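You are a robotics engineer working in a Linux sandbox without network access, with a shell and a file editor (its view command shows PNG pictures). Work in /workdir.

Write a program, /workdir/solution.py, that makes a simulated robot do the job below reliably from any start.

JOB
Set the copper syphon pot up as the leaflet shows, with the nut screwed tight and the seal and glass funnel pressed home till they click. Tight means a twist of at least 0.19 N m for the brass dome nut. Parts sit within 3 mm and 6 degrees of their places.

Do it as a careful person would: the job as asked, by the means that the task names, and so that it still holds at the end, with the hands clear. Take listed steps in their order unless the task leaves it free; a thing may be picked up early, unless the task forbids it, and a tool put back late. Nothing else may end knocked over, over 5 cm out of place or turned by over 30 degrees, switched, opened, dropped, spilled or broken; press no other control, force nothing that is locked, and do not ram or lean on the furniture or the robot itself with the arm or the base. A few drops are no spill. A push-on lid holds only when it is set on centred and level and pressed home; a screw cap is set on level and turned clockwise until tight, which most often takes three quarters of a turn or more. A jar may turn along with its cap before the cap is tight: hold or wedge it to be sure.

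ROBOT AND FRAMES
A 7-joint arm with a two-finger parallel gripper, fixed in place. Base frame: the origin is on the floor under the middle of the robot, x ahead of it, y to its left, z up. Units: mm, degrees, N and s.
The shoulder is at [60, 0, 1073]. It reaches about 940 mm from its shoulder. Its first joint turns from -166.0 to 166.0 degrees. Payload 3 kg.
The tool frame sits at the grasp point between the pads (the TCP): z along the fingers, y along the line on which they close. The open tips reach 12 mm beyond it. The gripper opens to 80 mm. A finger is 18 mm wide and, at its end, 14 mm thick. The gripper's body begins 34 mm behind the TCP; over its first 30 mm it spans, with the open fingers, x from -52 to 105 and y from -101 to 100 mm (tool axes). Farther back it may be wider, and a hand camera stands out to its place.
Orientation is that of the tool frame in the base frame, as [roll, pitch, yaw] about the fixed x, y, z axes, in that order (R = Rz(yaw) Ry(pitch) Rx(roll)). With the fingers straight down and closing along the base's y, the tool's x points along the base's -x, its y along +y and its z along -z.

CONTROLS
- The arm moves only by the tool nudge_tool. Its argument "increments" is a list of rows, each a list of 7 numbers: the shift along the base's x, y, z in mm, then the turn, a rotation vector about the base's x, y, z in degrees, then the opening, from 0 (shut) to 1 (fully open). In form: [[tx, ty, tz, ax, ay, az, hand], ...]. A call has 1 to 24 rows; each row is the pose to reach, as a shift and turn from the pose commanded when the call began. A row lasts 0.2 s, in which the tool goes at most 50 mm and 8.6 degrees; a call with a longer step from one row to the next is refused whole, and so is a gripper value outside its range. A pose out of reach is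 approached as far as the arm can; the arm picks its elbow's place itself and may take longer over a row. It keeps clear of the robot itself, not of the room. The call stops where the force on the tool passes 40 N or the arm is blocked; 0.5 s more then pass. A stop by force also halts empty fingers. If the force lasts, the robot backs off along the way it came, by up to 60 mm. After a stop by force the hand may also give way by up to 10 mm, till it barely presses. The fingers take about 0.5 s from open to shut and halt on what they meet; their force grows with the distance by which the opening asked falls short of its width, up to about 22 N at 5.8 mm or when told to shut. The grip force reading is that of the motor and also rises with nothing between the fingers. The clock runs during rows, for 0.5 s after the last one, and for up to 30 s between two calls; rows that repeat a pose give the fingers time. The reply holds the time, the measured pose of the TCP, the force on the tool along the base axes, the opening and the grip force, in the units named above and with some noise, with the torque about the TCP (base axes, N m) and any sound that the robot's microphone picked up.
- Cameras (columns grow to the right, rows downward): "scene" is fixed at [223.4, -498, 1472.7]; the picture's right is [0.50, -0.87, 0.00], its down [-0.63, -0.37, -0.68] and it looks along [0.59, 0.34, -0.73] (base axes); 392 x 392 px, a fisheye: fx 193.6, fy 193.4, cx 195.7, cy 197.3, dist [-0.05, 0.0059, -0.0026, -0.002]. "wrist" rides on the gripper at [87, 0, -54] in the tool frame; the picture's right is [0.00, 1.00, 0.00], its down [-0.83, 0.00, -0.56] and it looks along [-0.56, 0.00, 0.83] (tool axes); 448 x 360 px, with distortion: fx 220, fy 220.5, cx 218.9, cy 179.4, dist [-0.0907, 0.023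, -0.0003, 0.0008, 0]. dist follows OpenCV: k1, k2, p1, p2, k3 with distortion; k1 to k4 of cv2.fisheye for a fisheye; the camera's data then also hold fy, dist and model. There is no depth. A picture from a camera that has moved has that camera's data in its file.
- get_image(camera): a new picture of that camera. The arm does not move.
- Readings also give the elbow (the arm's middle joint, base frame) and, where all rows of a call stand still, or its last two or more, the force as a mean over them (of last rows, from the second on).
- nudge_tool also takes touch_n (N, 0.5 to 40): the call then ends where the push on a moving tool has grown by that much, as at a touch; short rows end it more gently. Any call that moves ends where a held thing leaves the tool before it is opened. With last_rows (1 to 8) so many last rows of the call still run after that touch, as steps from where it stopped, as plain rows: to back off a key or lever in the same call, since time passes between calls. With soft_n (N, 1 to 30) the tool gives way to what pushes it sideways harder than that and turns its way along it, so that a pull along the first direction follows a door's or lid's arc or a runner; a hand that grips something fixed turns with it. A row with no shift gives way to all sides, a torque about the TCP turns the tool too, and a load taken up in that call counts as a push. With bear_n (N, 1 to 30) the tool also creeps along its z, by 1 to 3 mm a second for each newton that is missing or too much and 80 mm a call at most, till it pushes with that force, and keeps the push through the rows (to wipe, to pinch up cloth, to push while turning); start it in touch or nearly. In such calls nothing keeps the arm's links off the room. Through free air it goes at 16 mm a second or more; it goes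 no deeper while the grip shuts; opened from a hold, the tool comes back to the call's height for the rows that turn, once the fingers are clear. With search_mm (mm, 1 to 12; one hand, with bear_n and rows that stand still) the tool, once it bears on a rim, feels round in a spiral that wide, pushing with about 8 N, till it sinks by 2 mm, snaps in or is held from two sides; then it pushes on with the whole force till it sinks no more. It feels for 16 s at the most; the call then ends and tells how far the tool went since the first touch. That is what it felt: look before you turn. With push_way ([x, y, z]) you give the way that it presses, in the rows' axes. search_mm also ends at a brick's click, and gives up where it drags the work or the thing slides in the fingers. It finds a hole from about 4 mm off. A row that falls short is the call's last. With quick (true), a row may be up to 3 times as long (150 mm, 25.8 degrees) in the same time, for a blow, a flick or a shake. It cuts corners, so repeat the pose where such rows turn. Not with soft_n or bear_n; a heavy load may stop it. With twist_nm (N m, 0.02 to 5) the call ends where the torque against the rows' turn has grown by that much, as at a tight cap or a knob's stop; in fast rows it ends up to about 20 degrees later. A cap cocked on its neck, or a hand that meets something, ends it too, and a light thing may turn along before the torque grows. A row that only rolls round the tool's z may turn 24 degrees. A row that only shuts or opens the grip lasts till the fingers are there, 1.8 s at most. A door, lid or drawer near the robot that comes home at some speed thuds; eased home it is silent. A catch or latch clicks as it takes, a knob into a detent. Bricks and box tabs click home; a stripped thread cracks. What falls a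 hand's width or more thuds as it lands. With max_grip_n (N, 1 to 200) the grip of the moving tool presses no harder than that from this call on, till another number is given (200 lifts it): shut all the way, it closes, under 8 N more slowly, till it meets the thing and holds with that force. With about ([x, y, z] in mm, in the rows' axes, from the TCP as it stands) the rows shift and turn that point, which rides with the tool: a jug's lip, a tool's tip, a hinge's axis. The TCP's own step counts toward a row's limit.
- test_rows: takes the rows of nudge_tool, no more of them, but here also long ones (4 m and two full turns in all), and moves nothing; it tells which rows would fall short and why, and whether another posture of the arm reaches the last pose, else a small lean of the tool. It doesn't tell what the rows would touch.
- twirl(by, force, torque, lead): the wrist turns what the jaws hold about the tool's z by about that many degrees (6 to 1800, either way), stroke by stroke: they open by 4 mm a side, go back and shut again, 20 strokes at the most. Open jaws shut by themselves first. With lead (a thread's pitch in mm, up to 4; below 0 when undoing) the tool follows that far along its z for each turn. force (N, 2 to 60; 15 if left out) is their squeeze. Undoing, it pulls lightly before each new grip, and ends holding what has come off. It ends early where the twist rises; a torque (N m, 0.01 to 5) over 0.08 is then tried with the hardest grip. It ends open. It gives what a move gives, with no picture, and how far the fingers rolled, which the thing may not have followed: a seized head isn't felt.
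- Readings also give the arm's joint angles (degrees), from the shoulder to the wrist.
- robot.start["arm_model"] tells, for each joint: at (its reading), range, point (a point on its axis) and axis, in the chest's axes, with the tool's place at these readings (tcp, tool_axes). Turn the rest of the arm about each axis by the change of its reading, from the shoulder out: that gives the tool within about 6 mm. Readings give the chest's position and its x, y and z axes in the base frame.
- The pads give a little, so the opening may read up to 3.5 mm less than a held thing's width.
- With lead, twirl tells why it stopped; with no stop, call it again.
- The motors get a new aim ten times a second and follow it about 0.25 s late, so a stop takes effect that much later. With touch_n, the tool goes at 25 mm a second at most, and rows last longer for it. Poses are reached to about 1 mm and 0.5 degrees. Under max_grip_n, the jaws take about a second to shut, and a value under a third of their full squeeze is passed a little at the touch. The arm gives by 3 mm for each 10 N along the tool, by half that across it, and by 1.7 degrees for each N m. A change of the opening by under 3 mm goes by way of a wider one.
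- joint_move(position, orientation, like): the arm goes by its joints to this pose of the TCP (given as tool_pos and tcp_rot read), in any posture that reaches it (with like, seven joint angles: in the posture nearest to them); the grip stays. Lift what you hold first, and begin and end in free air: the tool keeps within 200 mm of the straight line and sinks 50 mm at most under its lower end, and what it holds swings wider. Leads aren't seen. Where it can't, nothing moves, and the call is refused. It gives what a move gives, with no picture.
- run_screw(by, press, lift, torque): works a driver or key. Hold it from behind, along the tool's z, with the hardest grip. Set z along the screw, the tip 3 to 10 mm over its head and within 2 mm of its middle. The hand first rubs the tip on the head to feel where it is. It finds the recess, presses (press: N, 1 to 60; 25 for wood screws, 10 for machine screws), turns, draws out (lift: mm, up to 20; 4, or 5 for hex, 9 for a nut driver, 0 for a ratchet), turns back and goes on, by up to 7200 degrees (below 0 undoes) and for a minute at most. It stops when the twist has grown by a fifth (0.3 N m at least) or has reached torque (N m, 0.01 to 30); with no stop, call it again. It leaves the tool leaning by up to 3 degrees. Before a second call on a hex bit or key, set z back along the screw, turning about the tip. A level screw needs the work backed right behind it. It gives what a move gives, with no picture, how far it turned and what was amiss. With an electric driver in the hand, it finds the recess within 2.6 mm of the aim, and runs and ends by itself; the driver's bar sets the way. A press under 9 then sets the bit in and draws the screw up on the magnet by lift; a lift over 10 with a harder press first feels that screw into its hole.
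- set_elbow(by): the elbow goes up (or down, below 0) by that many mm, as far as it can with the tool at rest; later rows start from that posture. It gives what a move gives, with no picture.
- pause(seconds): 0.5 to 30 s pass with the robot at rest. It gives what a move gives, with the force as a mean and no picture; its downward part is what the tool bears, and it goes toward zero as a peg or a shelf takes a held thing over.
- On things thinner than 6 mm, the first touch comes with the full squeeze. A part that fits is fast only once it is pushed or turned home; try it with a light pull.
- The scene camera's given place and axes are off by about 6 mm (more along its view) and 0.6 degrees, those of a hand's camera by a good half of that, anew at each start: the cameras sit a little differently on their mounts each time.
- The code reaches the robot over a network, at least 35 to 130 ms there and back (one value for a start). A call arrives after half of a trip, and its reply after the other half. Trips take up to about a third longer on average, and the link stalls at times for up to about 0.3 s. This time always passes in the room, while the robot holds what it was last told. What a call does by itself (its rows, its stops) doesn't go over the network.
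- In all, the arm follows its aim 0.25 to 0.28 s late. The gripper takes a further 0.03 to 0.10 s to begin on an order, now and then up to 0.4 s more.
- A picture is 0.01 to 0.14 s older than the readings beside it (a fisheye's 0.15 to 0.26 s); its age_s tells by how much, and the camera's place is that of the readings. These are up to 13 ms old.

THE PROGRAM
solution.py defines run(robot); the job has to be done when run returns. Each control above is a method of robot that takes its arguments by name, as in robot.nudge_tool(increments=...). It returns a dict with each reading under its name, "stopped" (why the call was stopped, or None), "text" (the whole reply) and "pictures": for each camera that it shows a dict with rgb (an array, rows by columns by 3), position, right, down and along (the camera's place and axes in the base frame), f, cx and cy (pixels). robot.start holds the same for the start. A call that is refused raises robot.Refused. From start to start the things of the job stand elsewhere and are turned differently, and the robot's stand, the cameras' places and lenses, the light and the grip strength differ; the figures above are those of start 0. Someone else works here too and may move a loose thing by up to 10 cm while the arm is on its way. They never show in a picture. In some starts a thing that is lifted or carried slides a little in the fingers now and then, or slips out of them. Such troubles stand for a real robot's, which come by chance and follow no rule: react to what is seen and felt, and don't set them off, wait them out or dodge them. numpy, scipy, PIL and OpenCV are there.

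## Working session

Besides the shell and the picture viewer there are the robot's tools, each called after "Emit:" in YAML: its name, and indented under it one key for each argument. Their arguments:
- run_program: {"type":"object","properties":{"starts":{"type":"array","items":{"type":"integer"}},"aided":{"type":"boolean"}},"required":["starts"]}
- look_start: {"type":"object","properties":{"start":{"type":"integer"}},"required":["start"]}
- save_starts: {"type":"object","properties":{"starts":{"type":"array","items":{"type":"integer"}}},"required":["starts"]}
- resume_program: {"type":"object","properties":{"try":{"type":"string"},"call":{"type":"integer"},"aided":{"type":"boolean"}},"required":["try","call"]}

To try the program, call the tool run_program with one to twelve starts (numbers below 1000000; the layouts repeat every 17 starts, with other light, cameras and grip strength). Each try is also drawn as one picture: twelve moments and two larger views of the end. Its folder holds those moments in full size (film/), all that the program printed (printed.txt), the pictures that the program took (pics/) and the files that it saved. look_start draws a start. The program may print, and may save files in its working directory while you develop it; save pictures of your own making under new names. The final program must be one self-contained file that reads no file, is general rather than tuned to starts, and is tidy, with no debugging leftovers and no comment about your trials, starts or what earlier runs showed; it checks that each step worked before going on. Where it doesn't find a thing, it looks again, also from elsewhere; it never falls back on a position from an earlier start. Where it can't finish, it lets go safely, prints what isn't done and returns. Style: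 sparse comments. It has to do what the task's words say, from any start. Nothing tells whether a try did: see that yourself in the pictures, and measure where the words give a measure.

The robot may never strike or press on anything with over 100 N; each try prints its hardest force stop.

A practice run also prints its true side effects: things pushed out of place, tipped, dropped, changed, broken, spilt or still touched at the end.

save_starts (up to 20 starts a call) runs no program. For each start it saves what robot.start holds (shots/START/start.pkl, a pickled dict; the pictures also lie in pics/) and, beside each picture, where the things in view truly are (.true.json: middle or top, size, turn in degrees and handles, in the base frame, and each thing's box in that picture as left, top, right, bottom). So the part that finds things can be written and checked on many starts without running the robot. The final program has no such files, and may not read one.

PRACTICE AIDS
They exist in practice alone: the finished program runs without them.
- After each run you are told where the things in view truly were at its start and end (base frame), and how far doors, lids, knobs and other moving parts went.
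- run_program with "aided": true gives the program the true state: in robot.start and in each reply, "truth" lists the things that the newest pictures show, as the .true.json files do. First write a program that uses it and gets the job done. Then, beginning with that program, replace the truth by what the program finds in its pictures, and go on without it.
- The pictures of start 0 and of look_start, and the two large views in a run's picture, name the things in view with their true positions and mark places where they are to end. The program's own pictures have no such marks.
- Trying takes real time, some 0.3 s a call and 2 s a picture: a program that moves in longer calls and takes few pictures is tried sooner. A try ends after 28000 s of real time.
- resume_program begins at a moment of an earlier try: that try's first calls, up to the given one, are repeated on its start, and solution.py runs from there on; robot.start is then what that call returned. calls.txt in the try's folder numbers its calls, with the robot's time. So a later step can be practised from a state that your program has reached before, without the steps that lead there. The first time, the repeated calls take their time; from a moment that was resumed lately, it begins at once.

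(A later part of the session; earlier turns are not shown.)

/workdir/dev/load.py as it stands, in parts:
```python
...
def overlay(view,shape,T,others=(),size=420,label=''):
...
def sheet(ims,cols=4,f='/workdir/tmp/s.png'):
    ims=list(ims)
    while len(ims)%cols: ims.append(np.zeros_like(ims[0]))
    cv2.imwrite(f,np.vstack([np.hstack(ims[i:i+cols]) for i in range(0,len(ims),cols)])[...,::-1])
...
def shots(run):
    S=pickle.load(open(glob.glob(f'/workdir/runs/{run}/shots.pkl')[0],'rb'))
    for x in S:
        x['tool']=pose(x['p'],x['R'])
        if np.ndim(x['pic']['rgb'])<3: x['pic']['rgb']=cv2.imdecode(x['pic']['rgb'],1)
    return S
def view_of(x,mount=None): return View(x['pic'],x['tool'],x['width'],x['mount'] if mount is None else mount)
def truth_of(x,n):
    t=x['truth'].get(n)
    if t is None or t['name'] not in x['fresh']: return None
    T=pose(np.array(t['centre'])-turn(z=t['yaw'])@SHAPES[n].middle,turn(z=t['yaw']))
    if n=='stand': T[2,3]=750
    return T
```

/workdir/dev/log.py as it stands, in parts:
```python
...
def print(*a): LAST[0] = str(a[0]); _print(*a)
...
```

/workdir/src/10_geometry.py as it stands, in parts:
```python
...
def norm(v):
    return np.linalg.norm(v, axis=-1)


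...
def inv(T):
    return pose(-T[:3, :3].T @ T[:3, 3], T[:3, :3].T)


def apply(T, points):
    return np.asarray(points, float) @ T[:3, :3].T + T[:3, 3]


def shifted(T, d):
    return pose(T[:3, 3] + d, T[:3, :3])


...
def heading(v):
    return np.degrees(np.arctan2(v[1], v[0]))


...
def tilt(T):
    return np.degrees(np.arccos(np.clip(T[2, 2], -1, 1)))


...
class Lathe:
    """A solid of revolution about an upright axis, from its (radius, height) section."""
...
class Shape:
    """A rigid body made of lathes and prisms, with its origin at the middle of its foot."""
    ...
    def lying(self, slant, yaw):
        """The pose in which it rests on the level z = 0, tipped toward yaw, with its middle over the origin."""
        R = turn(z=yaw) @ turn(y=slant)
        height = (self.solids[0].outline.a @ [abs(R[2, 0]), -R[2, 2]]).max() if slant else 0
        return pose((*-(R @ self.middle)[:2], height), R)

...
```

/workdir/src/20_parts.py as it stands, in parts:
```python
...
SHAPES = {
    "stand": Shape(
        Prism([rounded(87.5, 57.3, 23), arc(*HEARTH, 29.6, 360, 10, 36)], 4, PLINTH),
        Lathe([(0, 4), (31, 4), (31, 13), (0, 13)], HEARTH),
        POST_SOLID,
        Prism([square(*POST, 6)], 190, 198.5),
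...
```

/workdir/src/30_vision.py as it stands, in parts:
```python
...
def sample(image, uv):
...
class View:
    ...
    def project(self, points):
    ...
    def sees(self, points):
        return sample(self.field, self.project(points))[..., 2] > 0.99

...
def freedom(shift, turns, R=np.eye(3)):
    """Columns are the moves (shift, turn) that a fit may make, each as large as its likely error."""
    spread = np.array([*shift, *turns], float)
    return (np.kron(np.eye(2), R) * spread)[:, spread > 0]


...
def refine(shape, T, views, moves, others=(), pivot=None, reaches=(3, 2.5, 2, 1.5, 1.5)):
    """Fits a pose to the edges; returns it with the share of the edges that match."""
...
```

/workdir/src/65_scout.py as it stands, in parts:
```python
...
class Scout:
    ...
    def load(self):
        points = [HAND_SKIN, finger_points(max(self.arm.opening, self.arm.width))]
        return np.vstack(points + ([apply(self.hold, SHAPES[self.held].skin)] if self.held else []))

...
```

```bash
cd /workdir && grep -n "##\|judge\|sight" runs/035_start46/log.txt | cut -c1-260 | head -120
```

```text
2:[4] sight stand 0 0.60 t0 h0 [-3,-5,3]; 0.37 t0 h0 [-92,190,3]; 0.29 t0 h0 [-101,-115,3]; 0.29 t0 h0 [220,57,3]; 0.27 t0 h0 [-80,313,3]
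8:[20] sight board 0 0.71 t0 h0 [0,-1,0]; 0.71 t0 h0 [0,-1,0]; 0.71 t0 h0 [0,-1,0]; 0.19 t0 h0 [-52,-408,0]; 0.19 t0 h0 [-74,-387,0]
14:[20] sight windscreen 0 0.66 t0 h0 [0,1,0]; 0.21 t0 h0 [-60,112,0]; 0.16 t0 h0 [-71,123,0]; 0.11 t0 h0 [14,119,0]; 0.10 t0 h0 [-355,293,0]
15:[20] sight burner 0 0.54 t0 h0 [-1,0,0]; 0.25 t0 h0 [-297,175,0]; 0.22 t0 h0 [-13,10,0]; 0.22 t0 h0 [96,-13,0]; 0.19 t0 h0 [104,7,0]
16:[20] sight lid 0 0.64 t0 h0 [1,0,0]; 0.32 t0 h0 [-7,6,0]; 0.28 t0 h0 [-227,-47,0]; 0.23 t0 h0 [-412,184,0]; 0.18 t0 h0 [-416,263,0]
17:[20] sight fork arm 0 0.62 t0 h0 [1,0,0]; 0.40 t0 h0 [8,5,0]; 0.37 t0 h0 [-6,-10,0]; 0.18 t0 h0 [182,-263,0]; 0.18 t0 h0 [263,-187,0]
18:[20] sight seal 0 0.69 t0 h0 [0,0,0]; 0.21 t0 h0 [-15,-1,0]; 0.21 t0 h0 [-1,15,0]; 0.03 t0 h0 [-239,286,0]; 0.01 t0 h0 [-130,89,0]
19:[20] sight nut 0 0.45 t0 h0 [-1,-2,0]; 0.30 t0 h0 [-89,100,0]; 0.30 t0 h0 [-143,149,0]; 0.16 t0 h0 [79,284,0]; 0.03 t0 h0 [-107,-56,0]
20:[20] sight snuffer 0 0.51 t0 h0 [1,0,0]; 0.06 t0 h0 [-81,4,0]; 0.03 t0 h0 [305,-186,0]; 0.02 t0 h0 [27,407,0]; 0.00 t0 h0 [-110,201,0]
23:[20] ## snuffer: FAILED there is no room to take hold [398.0, 413.0, 761.0] tilt 0
41:[46] sight snuffer 0 0.27 t0 h0 [-1,0,0]; 0.00 t0 h0 [-20,37,0]; 0.00 t0 h0 [-1,-25,0]; 0.00 t0 h0 [-37,19,0]; 0.00 t0 h0 [-27,28,0]
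43:[46] sight nut 71 0.48 t90 h-180 [-6,5,1]; 0.47 t0 h0 [-4,-2,-1]; 0.39 t90 h-179 [-5,-2,1]; 0.37 t0 h0 [3,5,-1]; 0.36 t180 h0 [-6,-1,-1]
46:[52] judge nut 71 0.41 t16 h-69 [-2,-1,1]; 0.40 t103 h-76 [-1,-2,0]; 0.35 t0 h0 [-3,-1,-1]; 0.33 t90 h-81 [-2,-2,1]; 0.25 t170 h-63 [-2,-1,-2]
48:[56] judge nut 71 0.37 t0 h0 [-3,-1,-1]; 0.34 t14 h-71 [-2,-1,0]; 0.34 t90 h-78 [-1,-2,1]; 0.29 t99 h-81 [-2,-2,0]; 0.26 t90 h119 [-5,5,1]
57:[60] sight snuffer 0 0.38 t0 h0 [0,0,0]; 0.00 t0 h0 [-2,-25,0]; 0.00 t0 h0 [-20,37,0]; 0.00 t0 h0 [-61,37,0]; 0.00 t0 h0 [-35,18,0]
59:[60] sight nut 71 0.41 t0 h0 [-4,-1,-1]; 0.40 t0 h0 [3,5,-1]; 0.38 t90 h-100 [-5,-3,1]; 0.37 t180 h0 [-5,-2,-1]; 0.29 t180 h0 [1,-6,-1]
62:[66] judge nut 71 0.16 t5 h-52 [37,-45,-6]; 0.13 t98 h39 [36,-47,-2]; 0.11 t90 h41 [38,-46,1]; 0.10 t11 h36 [42,-51,-5]; 0.10 t0 h0 [39,-46,-1]
72:[71] sight nut 71 0.41 t0 h0 [-3,-2,-1]; 0.41 t0 h0 [3,5,-1]; 0.37 t90 h20 [-3,-2,1]; 0.34 t180 h0 [-5,-2,-1]; 0.33 t90 h-119 [-24,149,1]
75:[78] judge nut 71 0.22 t5 h115 [-39,146,2]; 0.21 t0 h0 [-40,146,-1]; 0.19 t90 h-58 [-37,149,1]; 0.19 t10 h65 [-32,155,-2]; 0.18 t81 h-58 [-37,150,0]
77:[82] judge nut 71 0.21 t90 h-160 [-41,145,1]; 0.19 t0 h0 [-26,152,-1]; 0.17 t3 h-115 [-25,152,-1]; 0.16 t96 h-161 [-41,145,0]; 0.16 t180 h0 [-39,146,-1]
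78:[82] ## nut: FAILED it is not found [366.0, 410.0, 762.0] tilt 71
91:[94] sight snuffer 0 0.34 t0 h0 [-3,3,0]; 0.00 t0 h0 [2,-28,0]; 0.00 t0 h0 [-26,32,0]; 0.00 t0 h0 [-37,19,0]; 0.00 t0 h0 [-28,28,0]
93:[94] sight nut 71 0.44 t90 h-100 [-6,-3,1]; 0.43 t0 h0 [-3,-2,-1]; 0.38 t0 h0 [2,5,-1]; 0.36 t90 h-140 [-27,149,1]; 0.36 t180 h0 [-2,-3,-1]
96:[100] judge nut 71 0.42 t102 h-72 [-1,-2,-1]; 0.37 t90 h-77 [-1,-3,1]; 0.33 t0 h0 [-3,0,-1]; 0.33 t12 h-46 [-2,-1,1]; 0.26 t174 h60 [-2,-1,-3]
99:[106] judge nut 71 0.21 t2 h128 [-40,146,3]; 0.19 t0 h0 [-40,147,-1]; 0.18 t7 h100 [-33,155,-2]; 0.18 t90 h-121 [-39,143,1]; 0.17 t0 h0 [-32,156,-1]
107:[110] sight snuffer 0 0.41 t0 h0 [1,0,0]; 0.00 t0 h0 [0,-26,0]; 0.00 t0 h0 [-20,37,0]; 0.00 t0 h0 [-46,22,0]; 0.00 t0 h0 [-26,31,0]
109:[110] sight nut 71 0.43 t90 h-101 [-1,-3,1]; 0.40 t0 h0 [-4,-2,-1]; 0.37 t0 h0 [3,6,-1]; 0.35 t180 h0 [-3,-2,-1]; 0.27 t180 h0 [-2,6,-1]
112:[116] judge nut 71 0.15 t13 h15 [37,-46,-5]; 0.12 t93 h47 [36,-48,-3]; 0.11 t11 h38 [44,-53,-5]; 0.10 t0 h0 [37,-49,-1]; 0.08 t90 h60 [37,-45,1]
122:[121] sight nut 71 0.42 t0 h0 [-3,-2,-1]; 0.41 t90 h-101 [-1,-3,1]; 0.38 t0 h0 [3,5,-1]; 0.36 t180 h0 [-2,-3,-1]; 0.34 t90 h-120 [-23,150,1]
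123:[121] ## nut: FAILED it is not found [366.0, 410.0, 762.0] tilt 71
137:[148] sight windscreen 180 0.61 t0 h0 [0,0,0]; 0.40 t90 h-39 [-1,-1,1]; 0.33 t90 h41 [-141,231,19]; 0.30 t90 h-39 [36,-33,1]; 0.30 t90 h46 [-122,210,19]
140:[154] judge windscreen 180 0.66 t0 h0 [0,0,0]; 0.62 t0 h-139 [0,0,1]; 0.23 t89 h172 [-3,-14,1]; 0.22 t89 h92 [0,0,1]; 0.21 t90 h98 [0,0,1]
141:[154] ## windscreen: dropped (0.3, 10, 0) -> [678.0, 216.0, 777.0] tilt 180; found tilt 0 err [0.2, -0.2, 0.0] tilt 0.0/180
152:[163] sight windscreen 180 0.58 t0 h0 [1,1,0]; 0.44 t90 h-70 [5,4,1]; 0.29 t90 h94 [1,-92,1]; 0.28 t90 h177 [49,-6,1]; 0.26 t90 h97 [25,-89,1]
155:[169] judge windscreen 180 0.60 t0 h0 [0,0,0]; 0.60 t0 h-166 [0,0,1]; 0.26 t90 h87 [0,0,1]; 0.21 t90 h88 [0,0,1]; 0.19 t90 h-100 [0,-26,1]
162:[186] ##    held err [0.1, 0.3, -0.2] tilt 0.6/179
177:[215] sight nut 71 0.40 t0 h0 [-3,-3,-1]; 0.23 t0 h0 [138,-14,-1]; 0.21 t0 h0 [-13,5,-1]; 0.20 t0 h0 [-2,9,-1]; 0.17 t0 h0 [5,-19,-1]
179:[215] sight snuffer 0 0.25 t0 h0 [1,0,0]; 0.00 t0 h0 [3,-27,0]; 0.00 t0 h0 [27,-50,0]; 0.00 t0 h0 [20,-44,0]; 0.00 t0 h0 [12,-36,0]
181:[215] sight seal 57 0.29 t0 h0 [5,2,-7]; 0.25 t180 h0 [-1,-3,-7]; 0.09 t0 h0 [-4,-9,-7]; 0.08 t90 h-56 [85,99,22]; 0.08 t180 h0 [-7,-6,-7]
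184:[221] judge seal 57 0.65 t58 h29 [0,0,1]; 0.64 t58 h29 [0,0,0]; 0.24 t58 h31 [-1,10,-5]; 0.22 t90 h37 [0,-1,4]; 0.20 t90 h31 [0,-1,4]
185:[221] ## seal: dropped (0.3, 40, -45) -> [521.0, 370.0, 767.0] tilt 57; found tilt 58 err [-0.3, -0.4, 0.9] tilt 58.4/57
194:[250] judge seal 0 0.73 t0 h0 [0,0,0]; 0.66 t1 h-113 [0,0,0]; 0.22 t56 h145 [4,-3,3]; 0.20 t58 h153 [4,0,7]; 0.20 t58 h-114 [-11,-7,7]
202:[268] ##    held err [0.3, 0.8, -0.9] tilt 0.7/1
```

```bash
cd /workdir && cat > dev/x4.py <<'E'
exec(open('dev/load.py').read())
S=shots('035_start46')
for i,x in enumerate(S):
    if 44<=x['call']<=58 or 94<x['call']<102: print(i,x['call'],x['name'],x['truth']['nut'])
E
python3 dev/x4.py; sed -n 40,50p runs/035_start46/log.txt | cut -c1-150; for s in 47 48 49; do echo; echo $s; grep "##" runs/035_start$s/log.txt | cut -c1-200; done
```

```text
9 45 nut REGROUP {'name': 'brass dome nut', 'centre': [366.0, 410.0, 762.0], 'size': [26.0, 26.0, 22.0], 'yaw': -81.0, 'tilt': 71, 'foot_top_z': [746.0, 778.0]}
10 48 nut REGROUP {'name': 'brass dome nut', 'centre': [366.0, 410.0, 762.0], 'size': [26.0, 26.0, 22.0], 'yaw': -81.0, 'tilt': 71, 'foot_top_z': [746.0, 778.0]}
11 51 nut REGROUP {'name': 'brass dome nut', 'centre': [366.0, 410.0, 762.0], 'size': [26.0, 26.0, 22.0], 'yaw': -81.0, 'tilt': 71, 'foot_top_z': [746.0, 778.0]}
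12 55 nut REGROUP {'name': 'brass dome nut', 'centre': [366.0, 410.0, 762.0], 'size': [26.0, 26.0, 22.0], 'yaw': -81.0, 'tilt': 71, 'foot_top_z': [746.0, 778.0]}
23 96 nut pick {'name': 'brass dome nut', 'centre': [366.0, 410.0, 762.0], 'size': [26.0, 26.0, 22.0], 'yaw': -81.0, 'tilt': 71, 'foot_top_z': [746.0, 778.0]}
24 99 nut pick {'name': 'brass dome nut', 'centre': [366.0, 410.0, 762.0], 'size': [26.0, 26.0, 22.0], 'yaw': -81.0, 'tilt': 71, 'foot_top_z': [746.0, 778.0]}
[46] see snuffer NONE q 0.05
[46] sight snuffer 0 0.27 t0 h0 [-1,0,0]; 0.00 t0 h0 [-20,37,0]; 0.00 t0 h0 [-1,-25,0]; 0.00 t0 h0 [-37,19,0]; 0.00 t0 h0 [-27,28,0]
[46] see nut NONE q 
[46] sight nut 71 0.48 t90 h-180 [-6,5,1]; 0.47 t0 h0 [-4,-2,-1]; 0.39 t90 h-179 [-5,-2,1]; 0.37 t0 h0 [3,5,-1]; 0.36 t180 h0 [-6,-1,-1]
[48]   shot 10
[51]   shot 11
[52] judge nut 71 0.41 t16 h-69 [-2,-1,1]; 0.40 t103 h-76 [-1,-2,0]; 0.35 t0 h0 [-3,-1,-1]; 0.33 t90 h-81 [-2,-2,1]; 0.25 t170 h-63 [-2,-1,-2]
[55]   shot 12
[56] judge nut 71 0.37 t0 h0 [-3,-1,-1]; 0.34 t14 h-71 [-2,-1,0]; 0.34 t90 h-78 [-1,-2,1]; 0.29 t99 h-81 [-2,-2,0]; 0.26 t90 h119 [-5,5,1]
[59]   shot 13
[60] see board no truth q 0.80

47
[20] ## snuffer: FAILED there is no room to take hold [477.0, 345.0, 761.0] tilt 0
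[53] ## fork arm: dropped (0.3, 40, -45) -> [322.0, 595.0, 754.0] tilt 0; found tilt 0 err [-0.1, -0.1, 0.5] tilt 0.0/0 yaw -35.7/-36.0
[70] ##    held err [1.1, 0.5, -0.1] tilt 0.1/0 yaw -36.2/-36.0
[139] ## windscreen: FAILED it is not found [565.0, 322.0, 786.0] tilt 25
[172] ## seal: FAILED it is not found [1381.0, 604.0, 10.0] tilt 0
[228] ## burner: FAILED it is not found [3102.0, -87.0, 19.0] tilt 180

48
[53] ## fork arm: dropped (0.3, 10, -45) -> [368.0, 514.0, 754.0] tilt 0; found tilt 0 err [0.3, 0.1, 0.5] tilt 0.0/0 yaw -48.0/-48.0
[70] ##    held err [0.7, 0.2, 0.2] tilt 0.1/0 yaw -48.6/-48.0
[75] ## snuffer: FAILED there is no room to take hold [475.0, 426.0, 761.0] tilt 0
[76] ## snuffer: FAILED there is no room to take hold [475.0, 426.0, 761.0] tilt 0
[106] ## nut: dropped (0.0, 40, -25) -> [475.0, 368.0, 762.0] tilt 73; found tilt 73 err [0.1, -0.4, -0.1] tilt 72.5/73
[148] ##    held err [-0.1, -0.3, 0.3] tilt 0.0/0
[151] ## nut: FAILED it slipped out of the fingers [431.0, 392.0, 761.0] tilt 0
[180] ## seal: dropped (0.0, 40, -45) -> [478.0, 330.0, 760.0] tilt 0; found tilt 0 err [-0.1, -0.1, 0.0] tilt 0.0/0
[198] ##    held err [0.4, 0.4, 0.2] tilt 0.6/0

49
[20] ## snuffer: FAILED there is no room to take hold [472.0, 361.0, 761.0] tilt 0
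[50] ## nut: dropped (0.0, 10, 0) -> [424.0, 445.0, 761.0] tilt 0; found tilt 0 err [-0.3, -0.3, 0.0] tilt 0.0/0
[69] ##    held err [0.3, 0.6, -0.9] tilt 0.6/1
[105] ## fork arm: dropped (0.3, 80, 0) -> [389.0, 561.0, 754.0] tilt 0; found tilt 0 err [-0.0, -0.4, 0.5] tilt 0.0/0 yaw -43.9/-44.0
[122] ##    held err [0.4, -0.4, -0.2] tilt 0.0/0 yaw -44.1/-44.0
[159] ## windscreen: dropped (0.3, 40, -45) -> [588.0, 313.0, 777.0] tilt 0; found tilt 0 err [0.2, 0.4, 0.0] tilt 0.0/0
[172] ##    held err [0.8, -0.3, 0.7] tilt 0.0/0
[205] ## burner: dropped (0.3, 10, -45) -> [580.0, 289.0, 769.0] tilt 180; found tilt 180 err [0.3, 0.1, 0.1] tilt 180.0/180
[284] ##    held err [0.5, 0.2, 0.7] tilt 17.0/17
```

```bash
cd /workdir && cat > dev/x4.py <<'E'
exec(open('dev/load.py').read())
S=shots('035_start46')
ims=[]
sh=SHAPES['nut']
for i in (10,11,12):
    v=view_of(S[i]); t=S[i]['truth']['nut']
    T=shifted(sh.lying(72,-81),(366,410,750))
    T,q=refine(sh,T,[view_of(S[k]) for k in (10,11,12)],freedom((3,3,1),(5,5,5)))
    print(q,tilt(T),heading(T[:3,2]),apply(T,sh.middle))
    ims.append(overlay(v,sh,T,size=380))
    T2=shifted(T,(0,0,0)); ims.append(overlay(v,Shape(Lathe([(0,10),(0.1,10),(0.1,10.1),(0,10.1)])),T,size=380))
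sheet(ims,4)
E
python3 dev/x4.py; sed -n '/205\] ## burner/,$p' runs/035_start49/log.txt | cut -c1-220
```

```text
0.29140842914263493 70.40522807897942 -79.54502420576551 [366.12 409.34 764.27]
0.29140842914263493 70.40522807897942 -79.54502420576551 [366.12 409.34 764.27]
0.29140842914263493 70.40522807897942 -79.54502420576551 [366.12 409.34 764.27]
[205] ## burner: dropped (0.3, 10, -45) -> [580.0, 289.0, 769.0] tilt 180; found tilt 180 err [0.3, 0.1, 0.1] tilt 180.0/180
[205] == burner pick  t 428.30
[207]    joint_move  [581.9, 281.0, 1074.4] F [-0.3, -0.5, -0.1] w 74.00   
[208]    joint_move  [574.8, 283.0, 1073.0] F [0.7, 0.5, 0.4] w 74.00   
[209]    joint_move  [560.4, 277.7, 1165.1] F [0.0, -0.1, 0.6] w 74.00   
[211]   shot 39
[212] see burner err [0.3, 0.4, 0.1] tilt 180.0/180 q 0.79
[220]   shot 40
[222] picked 55.10 lean 22 yaw 28.87 q 0.71
[222] == burner set_down  t 466.00
[231]   shot 41
[234]    joint_move  [359.6, 504.2, 1062.3] F [-0.2, 0.0, 0.0] w 80.00   
[235]    joint_move  [381.2, 489.9, 1162.1] F [-0.2, 0.5, 0.3] w 80.00   
[237]   shot 42
[238] judge burner 90 0.65 t90 h-20 [1,0,0]; 0.57 t90 h-20 [1,0,0]; 0.27 t174 h-143 [-8,2,-5]; 0.27 t180 h0 [-6,3,-9]; 0.26 t146 h-43 [-2,-1,-5]
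[238] == burner pick  t 511.00
[241]   shot 43
[242] see burner err [0.3, 0.1, 0.0] tilt 90.0/90 q 0.68
[250]   shot 44
[252] picked 55.30 lean 14 yaw 160.03 q 0.59
[252] == burner set_down  t 549.20
[260]   shot 45
[263]   shot 46
[264] judge burner 17 0.57 t16 h-23 [0,0,0]; 0.54 t167 h150 [-3,1,-11]; 0.35 t143 h-16 [2,0,-10]; 0.25 t0 h0 [6,0,-7]; 0.24 t180 h0 [1,-1,-7]
[267]   shot 47
[268] judge burner 17 0.55 t17 h-21 [0,0,0]; 0.52 t165 h156 [-3,1,-11]; 0.43 t152 h163 [-5,1,-10]; 0.29 t180 h0 [1,-1,-7]; 0.25 t0 h0 [6,0,-7]
[268] == burner pick  t 595.00
[271]   shot 48
[272] see burner err [-0.1, -0.6, 0.1] tilt 16.6/17 q 0.68
[280]   shot 49
[282] picked 55.20 lean 15 yaw 28.71 q 0.52
[283]   shot 50
[284] hold err [0.5, 0.2, 0.7] tilt 17.0/17 [6.2, 0.1, 23.2] q 0.55 0.55 0.15 0.11 0.56 0.20 0.15
[284] ##    held err [0.5, 0.2, 0.7] tilt 17.0/17
[291]    nudge_tool {'touch_n': 3} [637.9, 387.9, 774.4] F [0.4, 1.0, -0.9] w 55.20 stopped in row 23: the force on the tool changed by as much as was ask  
[293] real 684.61 cpu 203.63
```

View /workdir/tmp/s.png

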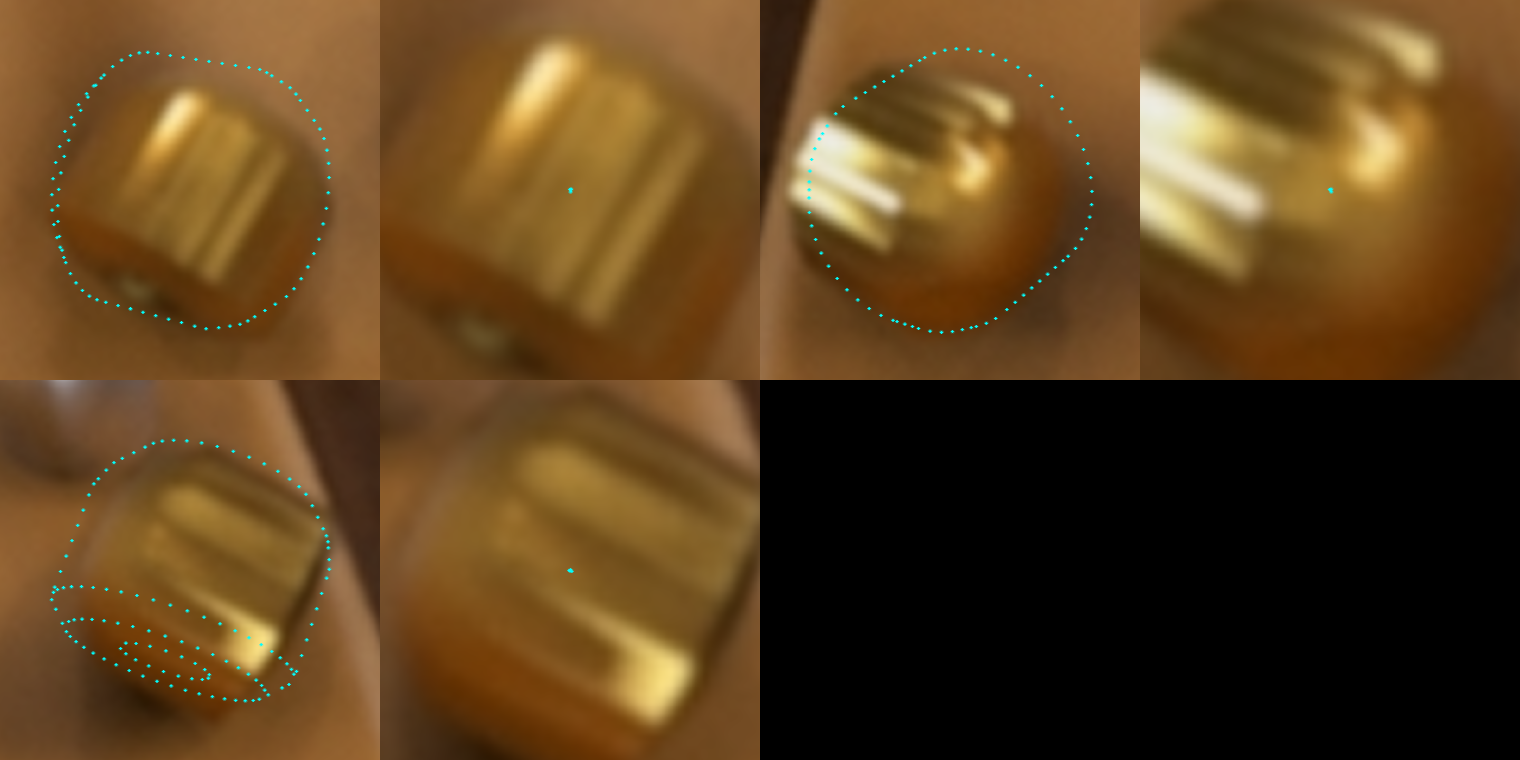

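```bash
cd /workdir && cat > dev/x4.py <<'E'
exec(open('dev/load.py').read())
sh=SHAPES['nut']
ims=[]
for run,ks in (('035_start46',(10,11,12)),('035_start46',(23,24)),('035_start48',None)):
    S=shots(run)
    if ks is None:
        ks=[i for i,x in enumerate(S) if 98<x['call']<107]; print(ks)
    V=[view_of(S[k]) for k in ks]; c=S[ks[-1]]['truth']['nut']['centre']
    res=[]
    for sl in (0,45,60,72,90,110,140,180):
        best=[]
        for h in range(0,360,20) if sl%180 else [0]:
            T=sh.lying(sl,h); T=shifted(T,np.array(c)-apply(T,sh.middle))
            T,q=refine(sh,T,V,freedom((2,2,1),(3,3,6)))
            best.append((q,T))
        q,T=max(best,key=lambda x:x[0]); res.append((q,T))
        print(run,sl,round(q,2),round(tilt(T)),round(heading(T[:3,2])),apply(T,sh.middle)-c, 'low', apply(T,sh.skin)[:,2].min().round(1))
    T=res[3][1]
    ims+=[overlay(v,sh,T,size=380) for v in V]
sheet(ims,4)
E
python3 dev/x4.py
```

```text
035_start46 0 0.32 1 -44 [-1.48 -0.81 -0.24] low 750.6
035_start46 45 0.43 47 0 [-0.37 -0.42  1.06] low 748.0
035_start46 60 0.5 60 0 [-0.21 -0.48  0.71] low 747.5
035_start46 72 0.55 71 7 [-0.07 -0.22  0.39] low 747.7
035_start46 90 0.42 85 5 [-0.28 -0.45  0.13] low 748.9
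035_start46 110 0.33 110 82 [-1.23 -0.11 -0.82] low 748.2
035_start46 140 0.36 139 45 [-1.19  0.22 -0.94] low 748.4
035_start46 180 0.24 178 -180 [-0.74 -0.61  0.29] low 751.3
035_start46 0 0.31 1 -10 [-2.15 -0.34  0.4 ] low 751.2
035_start46 45 0.52 47 -2 [-0.32 -0.42  1.03] low 748.0
035_start46 60 0.55 59 2 [-0.25 -0.35  0.45] low 747.2
035_start46 72 0.56 71 7 [-0.03 -0.18  0.18] low 747.4
035_start46 90 0.43 85 12 [-0.39 -0.12 -0.18] low 748.6
035_start46 110 0.4 107 -76 [-1.2  -1.76 -0.27] low 748.7
035_start46 140 0.34 138 42 [-0.8  -0.03 -0.57] low 748.8
035_start46 180 0.24 178 -104 [-0.78 -0.45  0.34] low 751.3
[20, 21]
035_start48 0 0.47 0 91 [ 1.63 -1.48  1.04] low 752.0
035_start48 45 0.4 46 140 [ 0.36 -0.42  1.  ] low 748.0
035_start48 60 0.43 60 -141 [ 0.5  -2.6   0.23] low 747.1
035_start48 72 0.45 72 138 [-0.09 -0.33  0.02] low 747.4
035_start48 90 0.4 91 58 [ 2.21 -0.47  0.27] low 749.7
035_start48 110 0.35 109 126 [ 0.67 -0.97 -0.41] low 748.5
035_start48 140 0.3 142 -142 [-0.05 -0.35  0.46] low 749.9
035_start48 180 0.3 178 -157 [ 0.47 -0.5  -0.33] low 750.6
```

View /workdir/tmp/s.png

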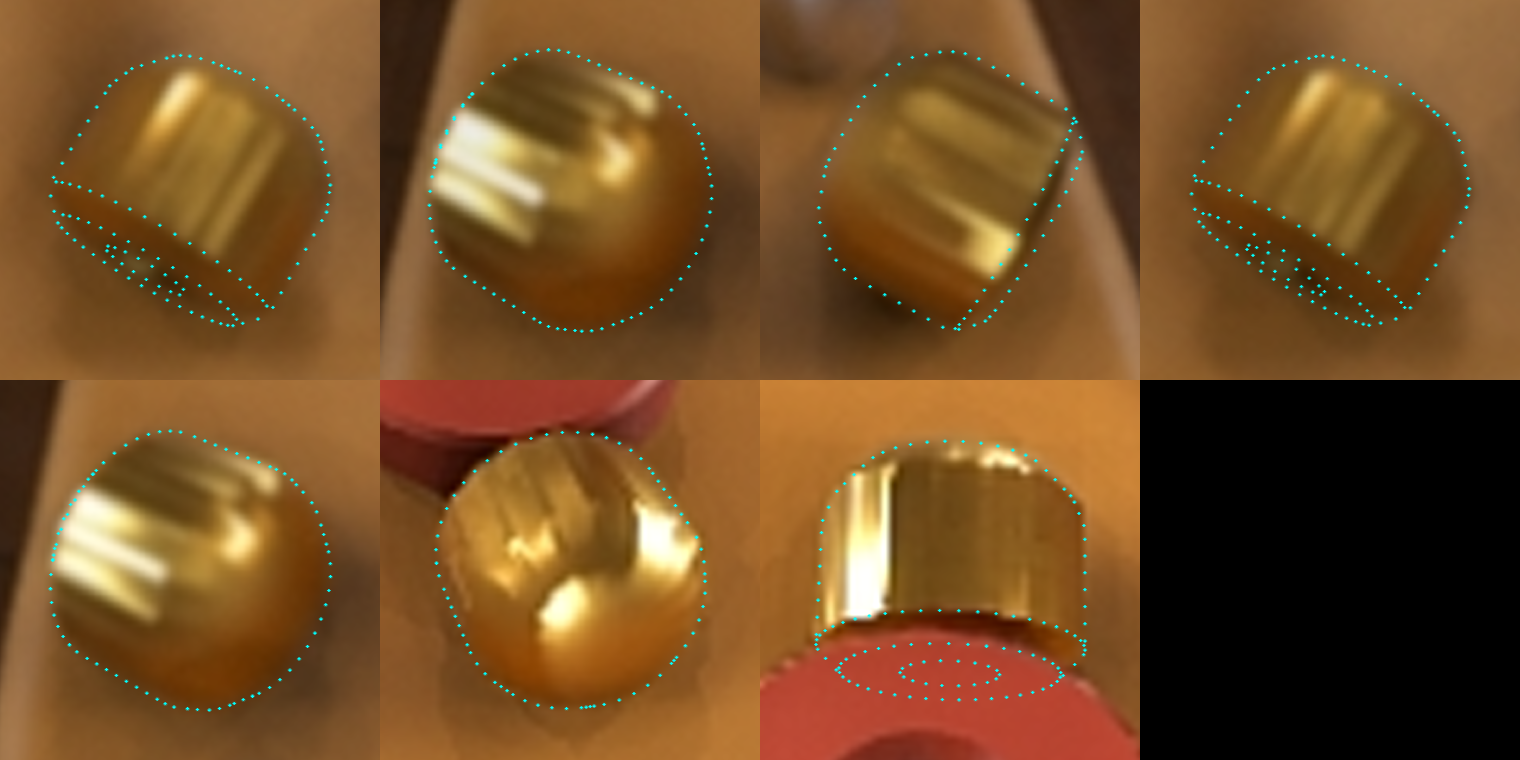

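```bash
cd /workdir && cat > dev/x5.py <<'E'
exec(open('dev/load.py').read())
S=shots('035_start49'); ims=[S[i]['pic']['rgb'][::-1,::-1] for i in (41,45,46)]
S=shots('035_start47'); ks=[i for i,x in enumerate(S) if x['name'].startswith('windscreen')]; print([(i,S[i]['call'],S[i]['name']) for i in ks])
ims+=[S[i]['pic']['rgb'][::-1,::-1] for i in ks[3:6]]
sheet(ims,3)
E
python3 dev/x5.py; grep -n "windscreen" runs/035_start47/log.txt | cut -c1-250 | sed -n 2,30p
```

```text
[(15, 78, 'windscreen pick'), (16, 88, 'windscreen pick'), (17, 95, 'windscreen REGROUP'), (18, 98, 'windscreen REGROUP'), (19, 101, 'windscreen REGROUP'), (20, 104, 'windscreen REGROUP'), (21, 108, 'windscreen REGROUP'), (22, 112, 'windscreen REGROUP'), (23, 115, 'windscreen REGROUP'), (24, 119, 'windscreen REGROUP'), (25, 124, 'windscreen REGROUP'), (26, 127, 'windscreen REGROUP'), (27, 131, 'windscreen REGROUP'), (28, 135, 'windscreen REGROUP'), (29, 138, 'windscreen REGROUP')]
51:[76] == windscreen pick  t 170.50
53:[79] see windscreen err [-0.1, -0.1, 0.0] tilt 0.0/0 q 0.76
56:[92] == windscreen REGROUP  t 197.50
57:[93] SEEK windscreen
65:[99] see windscreen NONE q 
66:[99] sight windscreen 25 0.31 t0 h0 [5,0,-9]; 0.30 t90 h44 [-38,121,10]; 0.29 t90 h-77 [12,3,-8]; 0.27 t0 h0 [-12,106,9]; 0.24 t90 h62 [-79,154,10]
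69:[105] judge windscreen 25 0.25 t11 h-30 [3,8,-8]; 0.24 t90 h-102 [-3,9,-8]; 0.23 t0 h0 [5,8,-9]; 0.23 t91 h-103 [-4,10,-8]; 0.22 t85 h-94 [13,1,-10]
71:[109] judge windscreen 25 0.22 t90 h-78 [5,3,-8]; 0.21 t0 h0 [5,8,-9]; 0.20 t9 h-37 [4,8,-8]; 0.19 t94 h-75 [4,2,-4]; 0.17 t94 h-99 [-7,12,-9]
74:[116] judge windscreen 25 0.16 t0 h0 [-37,132,9]; 0.16 t5 h-17 [-37,131,12]; 0.15 t0 h0 [-9,119,9]; 0.15 t90 h21 [-31,123,10]; 0.14 t92 h20 [-32,124,11]
76:[120] judge windscreen 25 0.16 t90 h45 [-39,103,10]; 0.14 t89 h46 [-38,104,11]; 0.14 t0 h0 [-37,132,9]; 0.12 t0 h0 [-64,128,9]; 0.12 t90 h-160 [-66,131,10]
79:[128] judge windscreen 25 0.19 t93 h122 [2,112,12]; 0.18 t90 h119 [2,113,10]; 0.17 t0 h0 [1,112,9]; 0.16 t0 h0 [-28,127,9]; 0.15 t2 h-100 [1,111,8]
81:[132] judge windscreen 25 0.16 t90 h120 [2,112,10]; 0.15 t94 h120 [3,111,12]; 0.13 t90 h82 [-24,105,10]; 0.13 t0 h0 [1,112,9]; 0.13 t0 h0 [-26,125,9]
88:[136] see windscreen NONE q 
89:[136] sight windscreen 25 0.31 t90 h45 [-38,120,10]; 0.29 t0 h0 [5,1,-9]; 0.29 t0 h0 [-12,106,9]; 0.28 t90 h-76 [11,3,-8]; 0.25 t90 h39 [-40,137,10]
98:[139] see windscreen NONE q 
99:[139] sight windscreen 25 0.34 t0 h0 [7,1,-9]; 0.30 t90 h54 [-20,115,10]; 0.30 t90 h-77 [10,3,-8]; 0.29 t90 h-125 [-37,131,10]; 0.26 t90 h-129 [-141,292,12]
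100:[139] ## windscreen: FAILED it is not found [565.0, 322.0, 786.0] tilt 25
112:[164] see windscreen NONE q 0.09
113:[164] sight windscreen 90 0.21 t0 h0 [-39,-13,-1]; 0.20 t0 h0 [-10,-4,-1]; 0.16 t0 h0 [37,14,-1]; 0.12 t0 h0 [11,3,-1]; 0.11 t0 h0 [-55,-18,-1]
122:[168] see windscreen NONE q 0.07
123:[168] sight windscreen 90 0.21 t0 h0 [-10,-4,-1]; 0.21 t0 h0 [-27,-11,-1]; 0.13 t0 h0 [9,2,-1]; 0.13 t0 h0 [8,21,-1]; 0.12 t0 h0 [34,12,-1]
133:[172] see windscreen NONE q 0.07
134:[172] sight windscreen 90 0.23 t0 h0 [-10,-4,-1]; 0.17 t0 h0 [-29,-10,-1]; 0.13 t0 h0 [9,2,-1]; 0.13 t0 h0 [8,21,-1]; 0.12 t0 h0 [34,12,-1]
153:[196] see windscreen NONE q 0.05
154:[196] sight windscreen 90 0.19 t0 h0 [-8,56,-1]; 0.13 t0 h0 [-48,-1,-1]; 0.11 t0 h0 [-126,-128,-1]; 0.09 t0 h0 [-9,-5,-1]; 0.09 t0 h0 [-28,-4,-1]
169:[209] see windscreen NONE q 0.05
170:[209] sight windscreen 90 0.16 t0 h0 [-9,56,-1]; 0.13 t0 h0 [-25,-7,-1]; 0.10 t0 h0 [-10,-3,-1]; 0.10 t0 h0 [-126,-128,-1]; 0.10 t0 h0 [-91,-144,-1]
190:[228] see windscreen NONE q 0.04
191:[228] sight windscreen 90 0.13 t0 h0 [-91,-145,-1]; 0.11 t0 h0 [-25,-6,-1]; 0.10 t0 h0 [-127,-127,-1]; 0.09 t0 h0 [-9,-3,-1]; 0.08 t0 h0 [10,3,-1]
```

View /workdir/tmp/s.png

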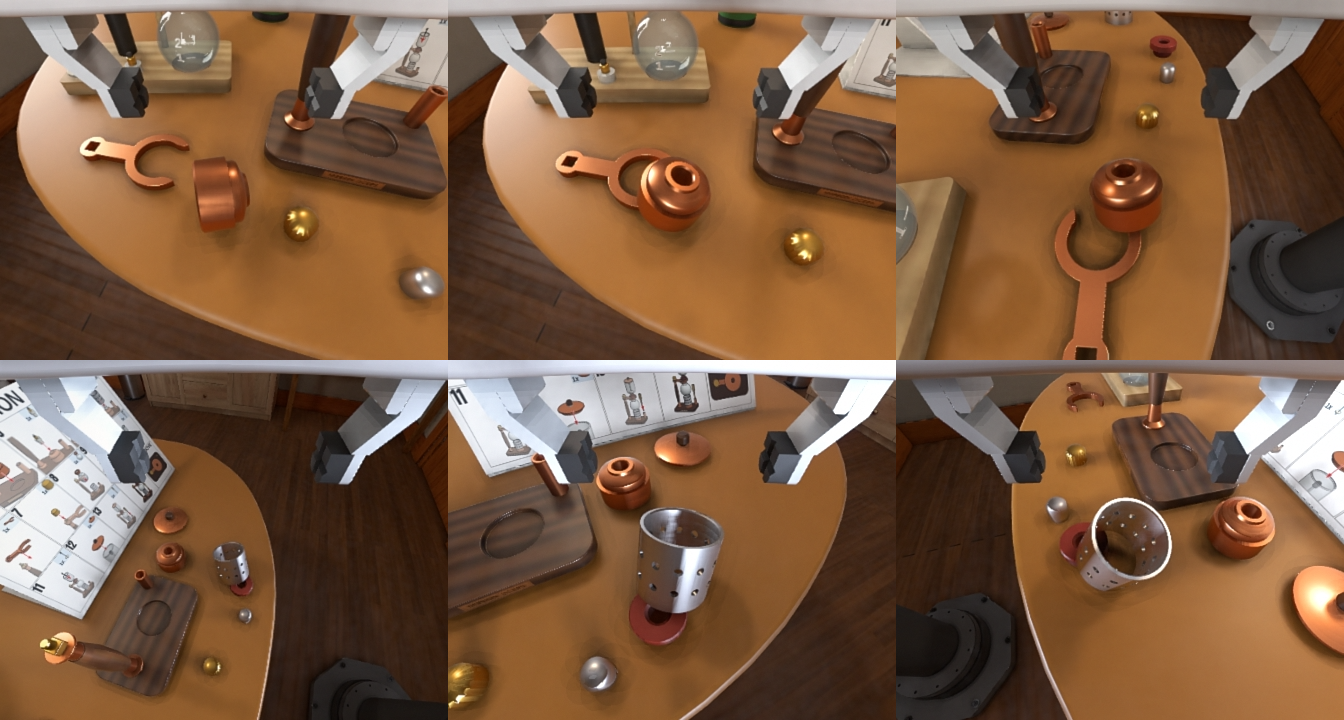

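```bash
cd /workdir && cat > dev/x6.py <<'E'
exec(open('dev/load.py').read())
sh=SHAPES['windscreen']
ims=[]
def unwrap(v,T):
    e=apply(inv(T),v.eye); b=np.arctan2(e[1],e[0])
    a,z=np.meshgrid(b+np.radians(np.linspace(-60,60,61)),np.arange(54,-0.1,-1))
    P=apply(T,np.stack([28*np.cos(a),28*np.sin(a),z],-1))
    return sample(v.image,v.project(P))
for run in ('034_start34','034_start35','034_start36','034_start38','035_start46'):
    S=shots(run); n=0
    for x in S:
        T=truth_of(x,'windscreen')
        if T is None or x['held']=='windscreen': continue
        v=view_of(x)
        if v.sees(apply(T,sh.skin)).mean()>0.95 and norm(v.eye-T[:3,3])<260 and n<5:
            n+=1; ims.append(cv2.resize(unwrap(v,T).astype(np.uint8),(240,220),interpolation=cv2.INTER_CUBIC))
sheet(ims,6)
E
python3 dev/x6.py
```

```text
(no output)
```

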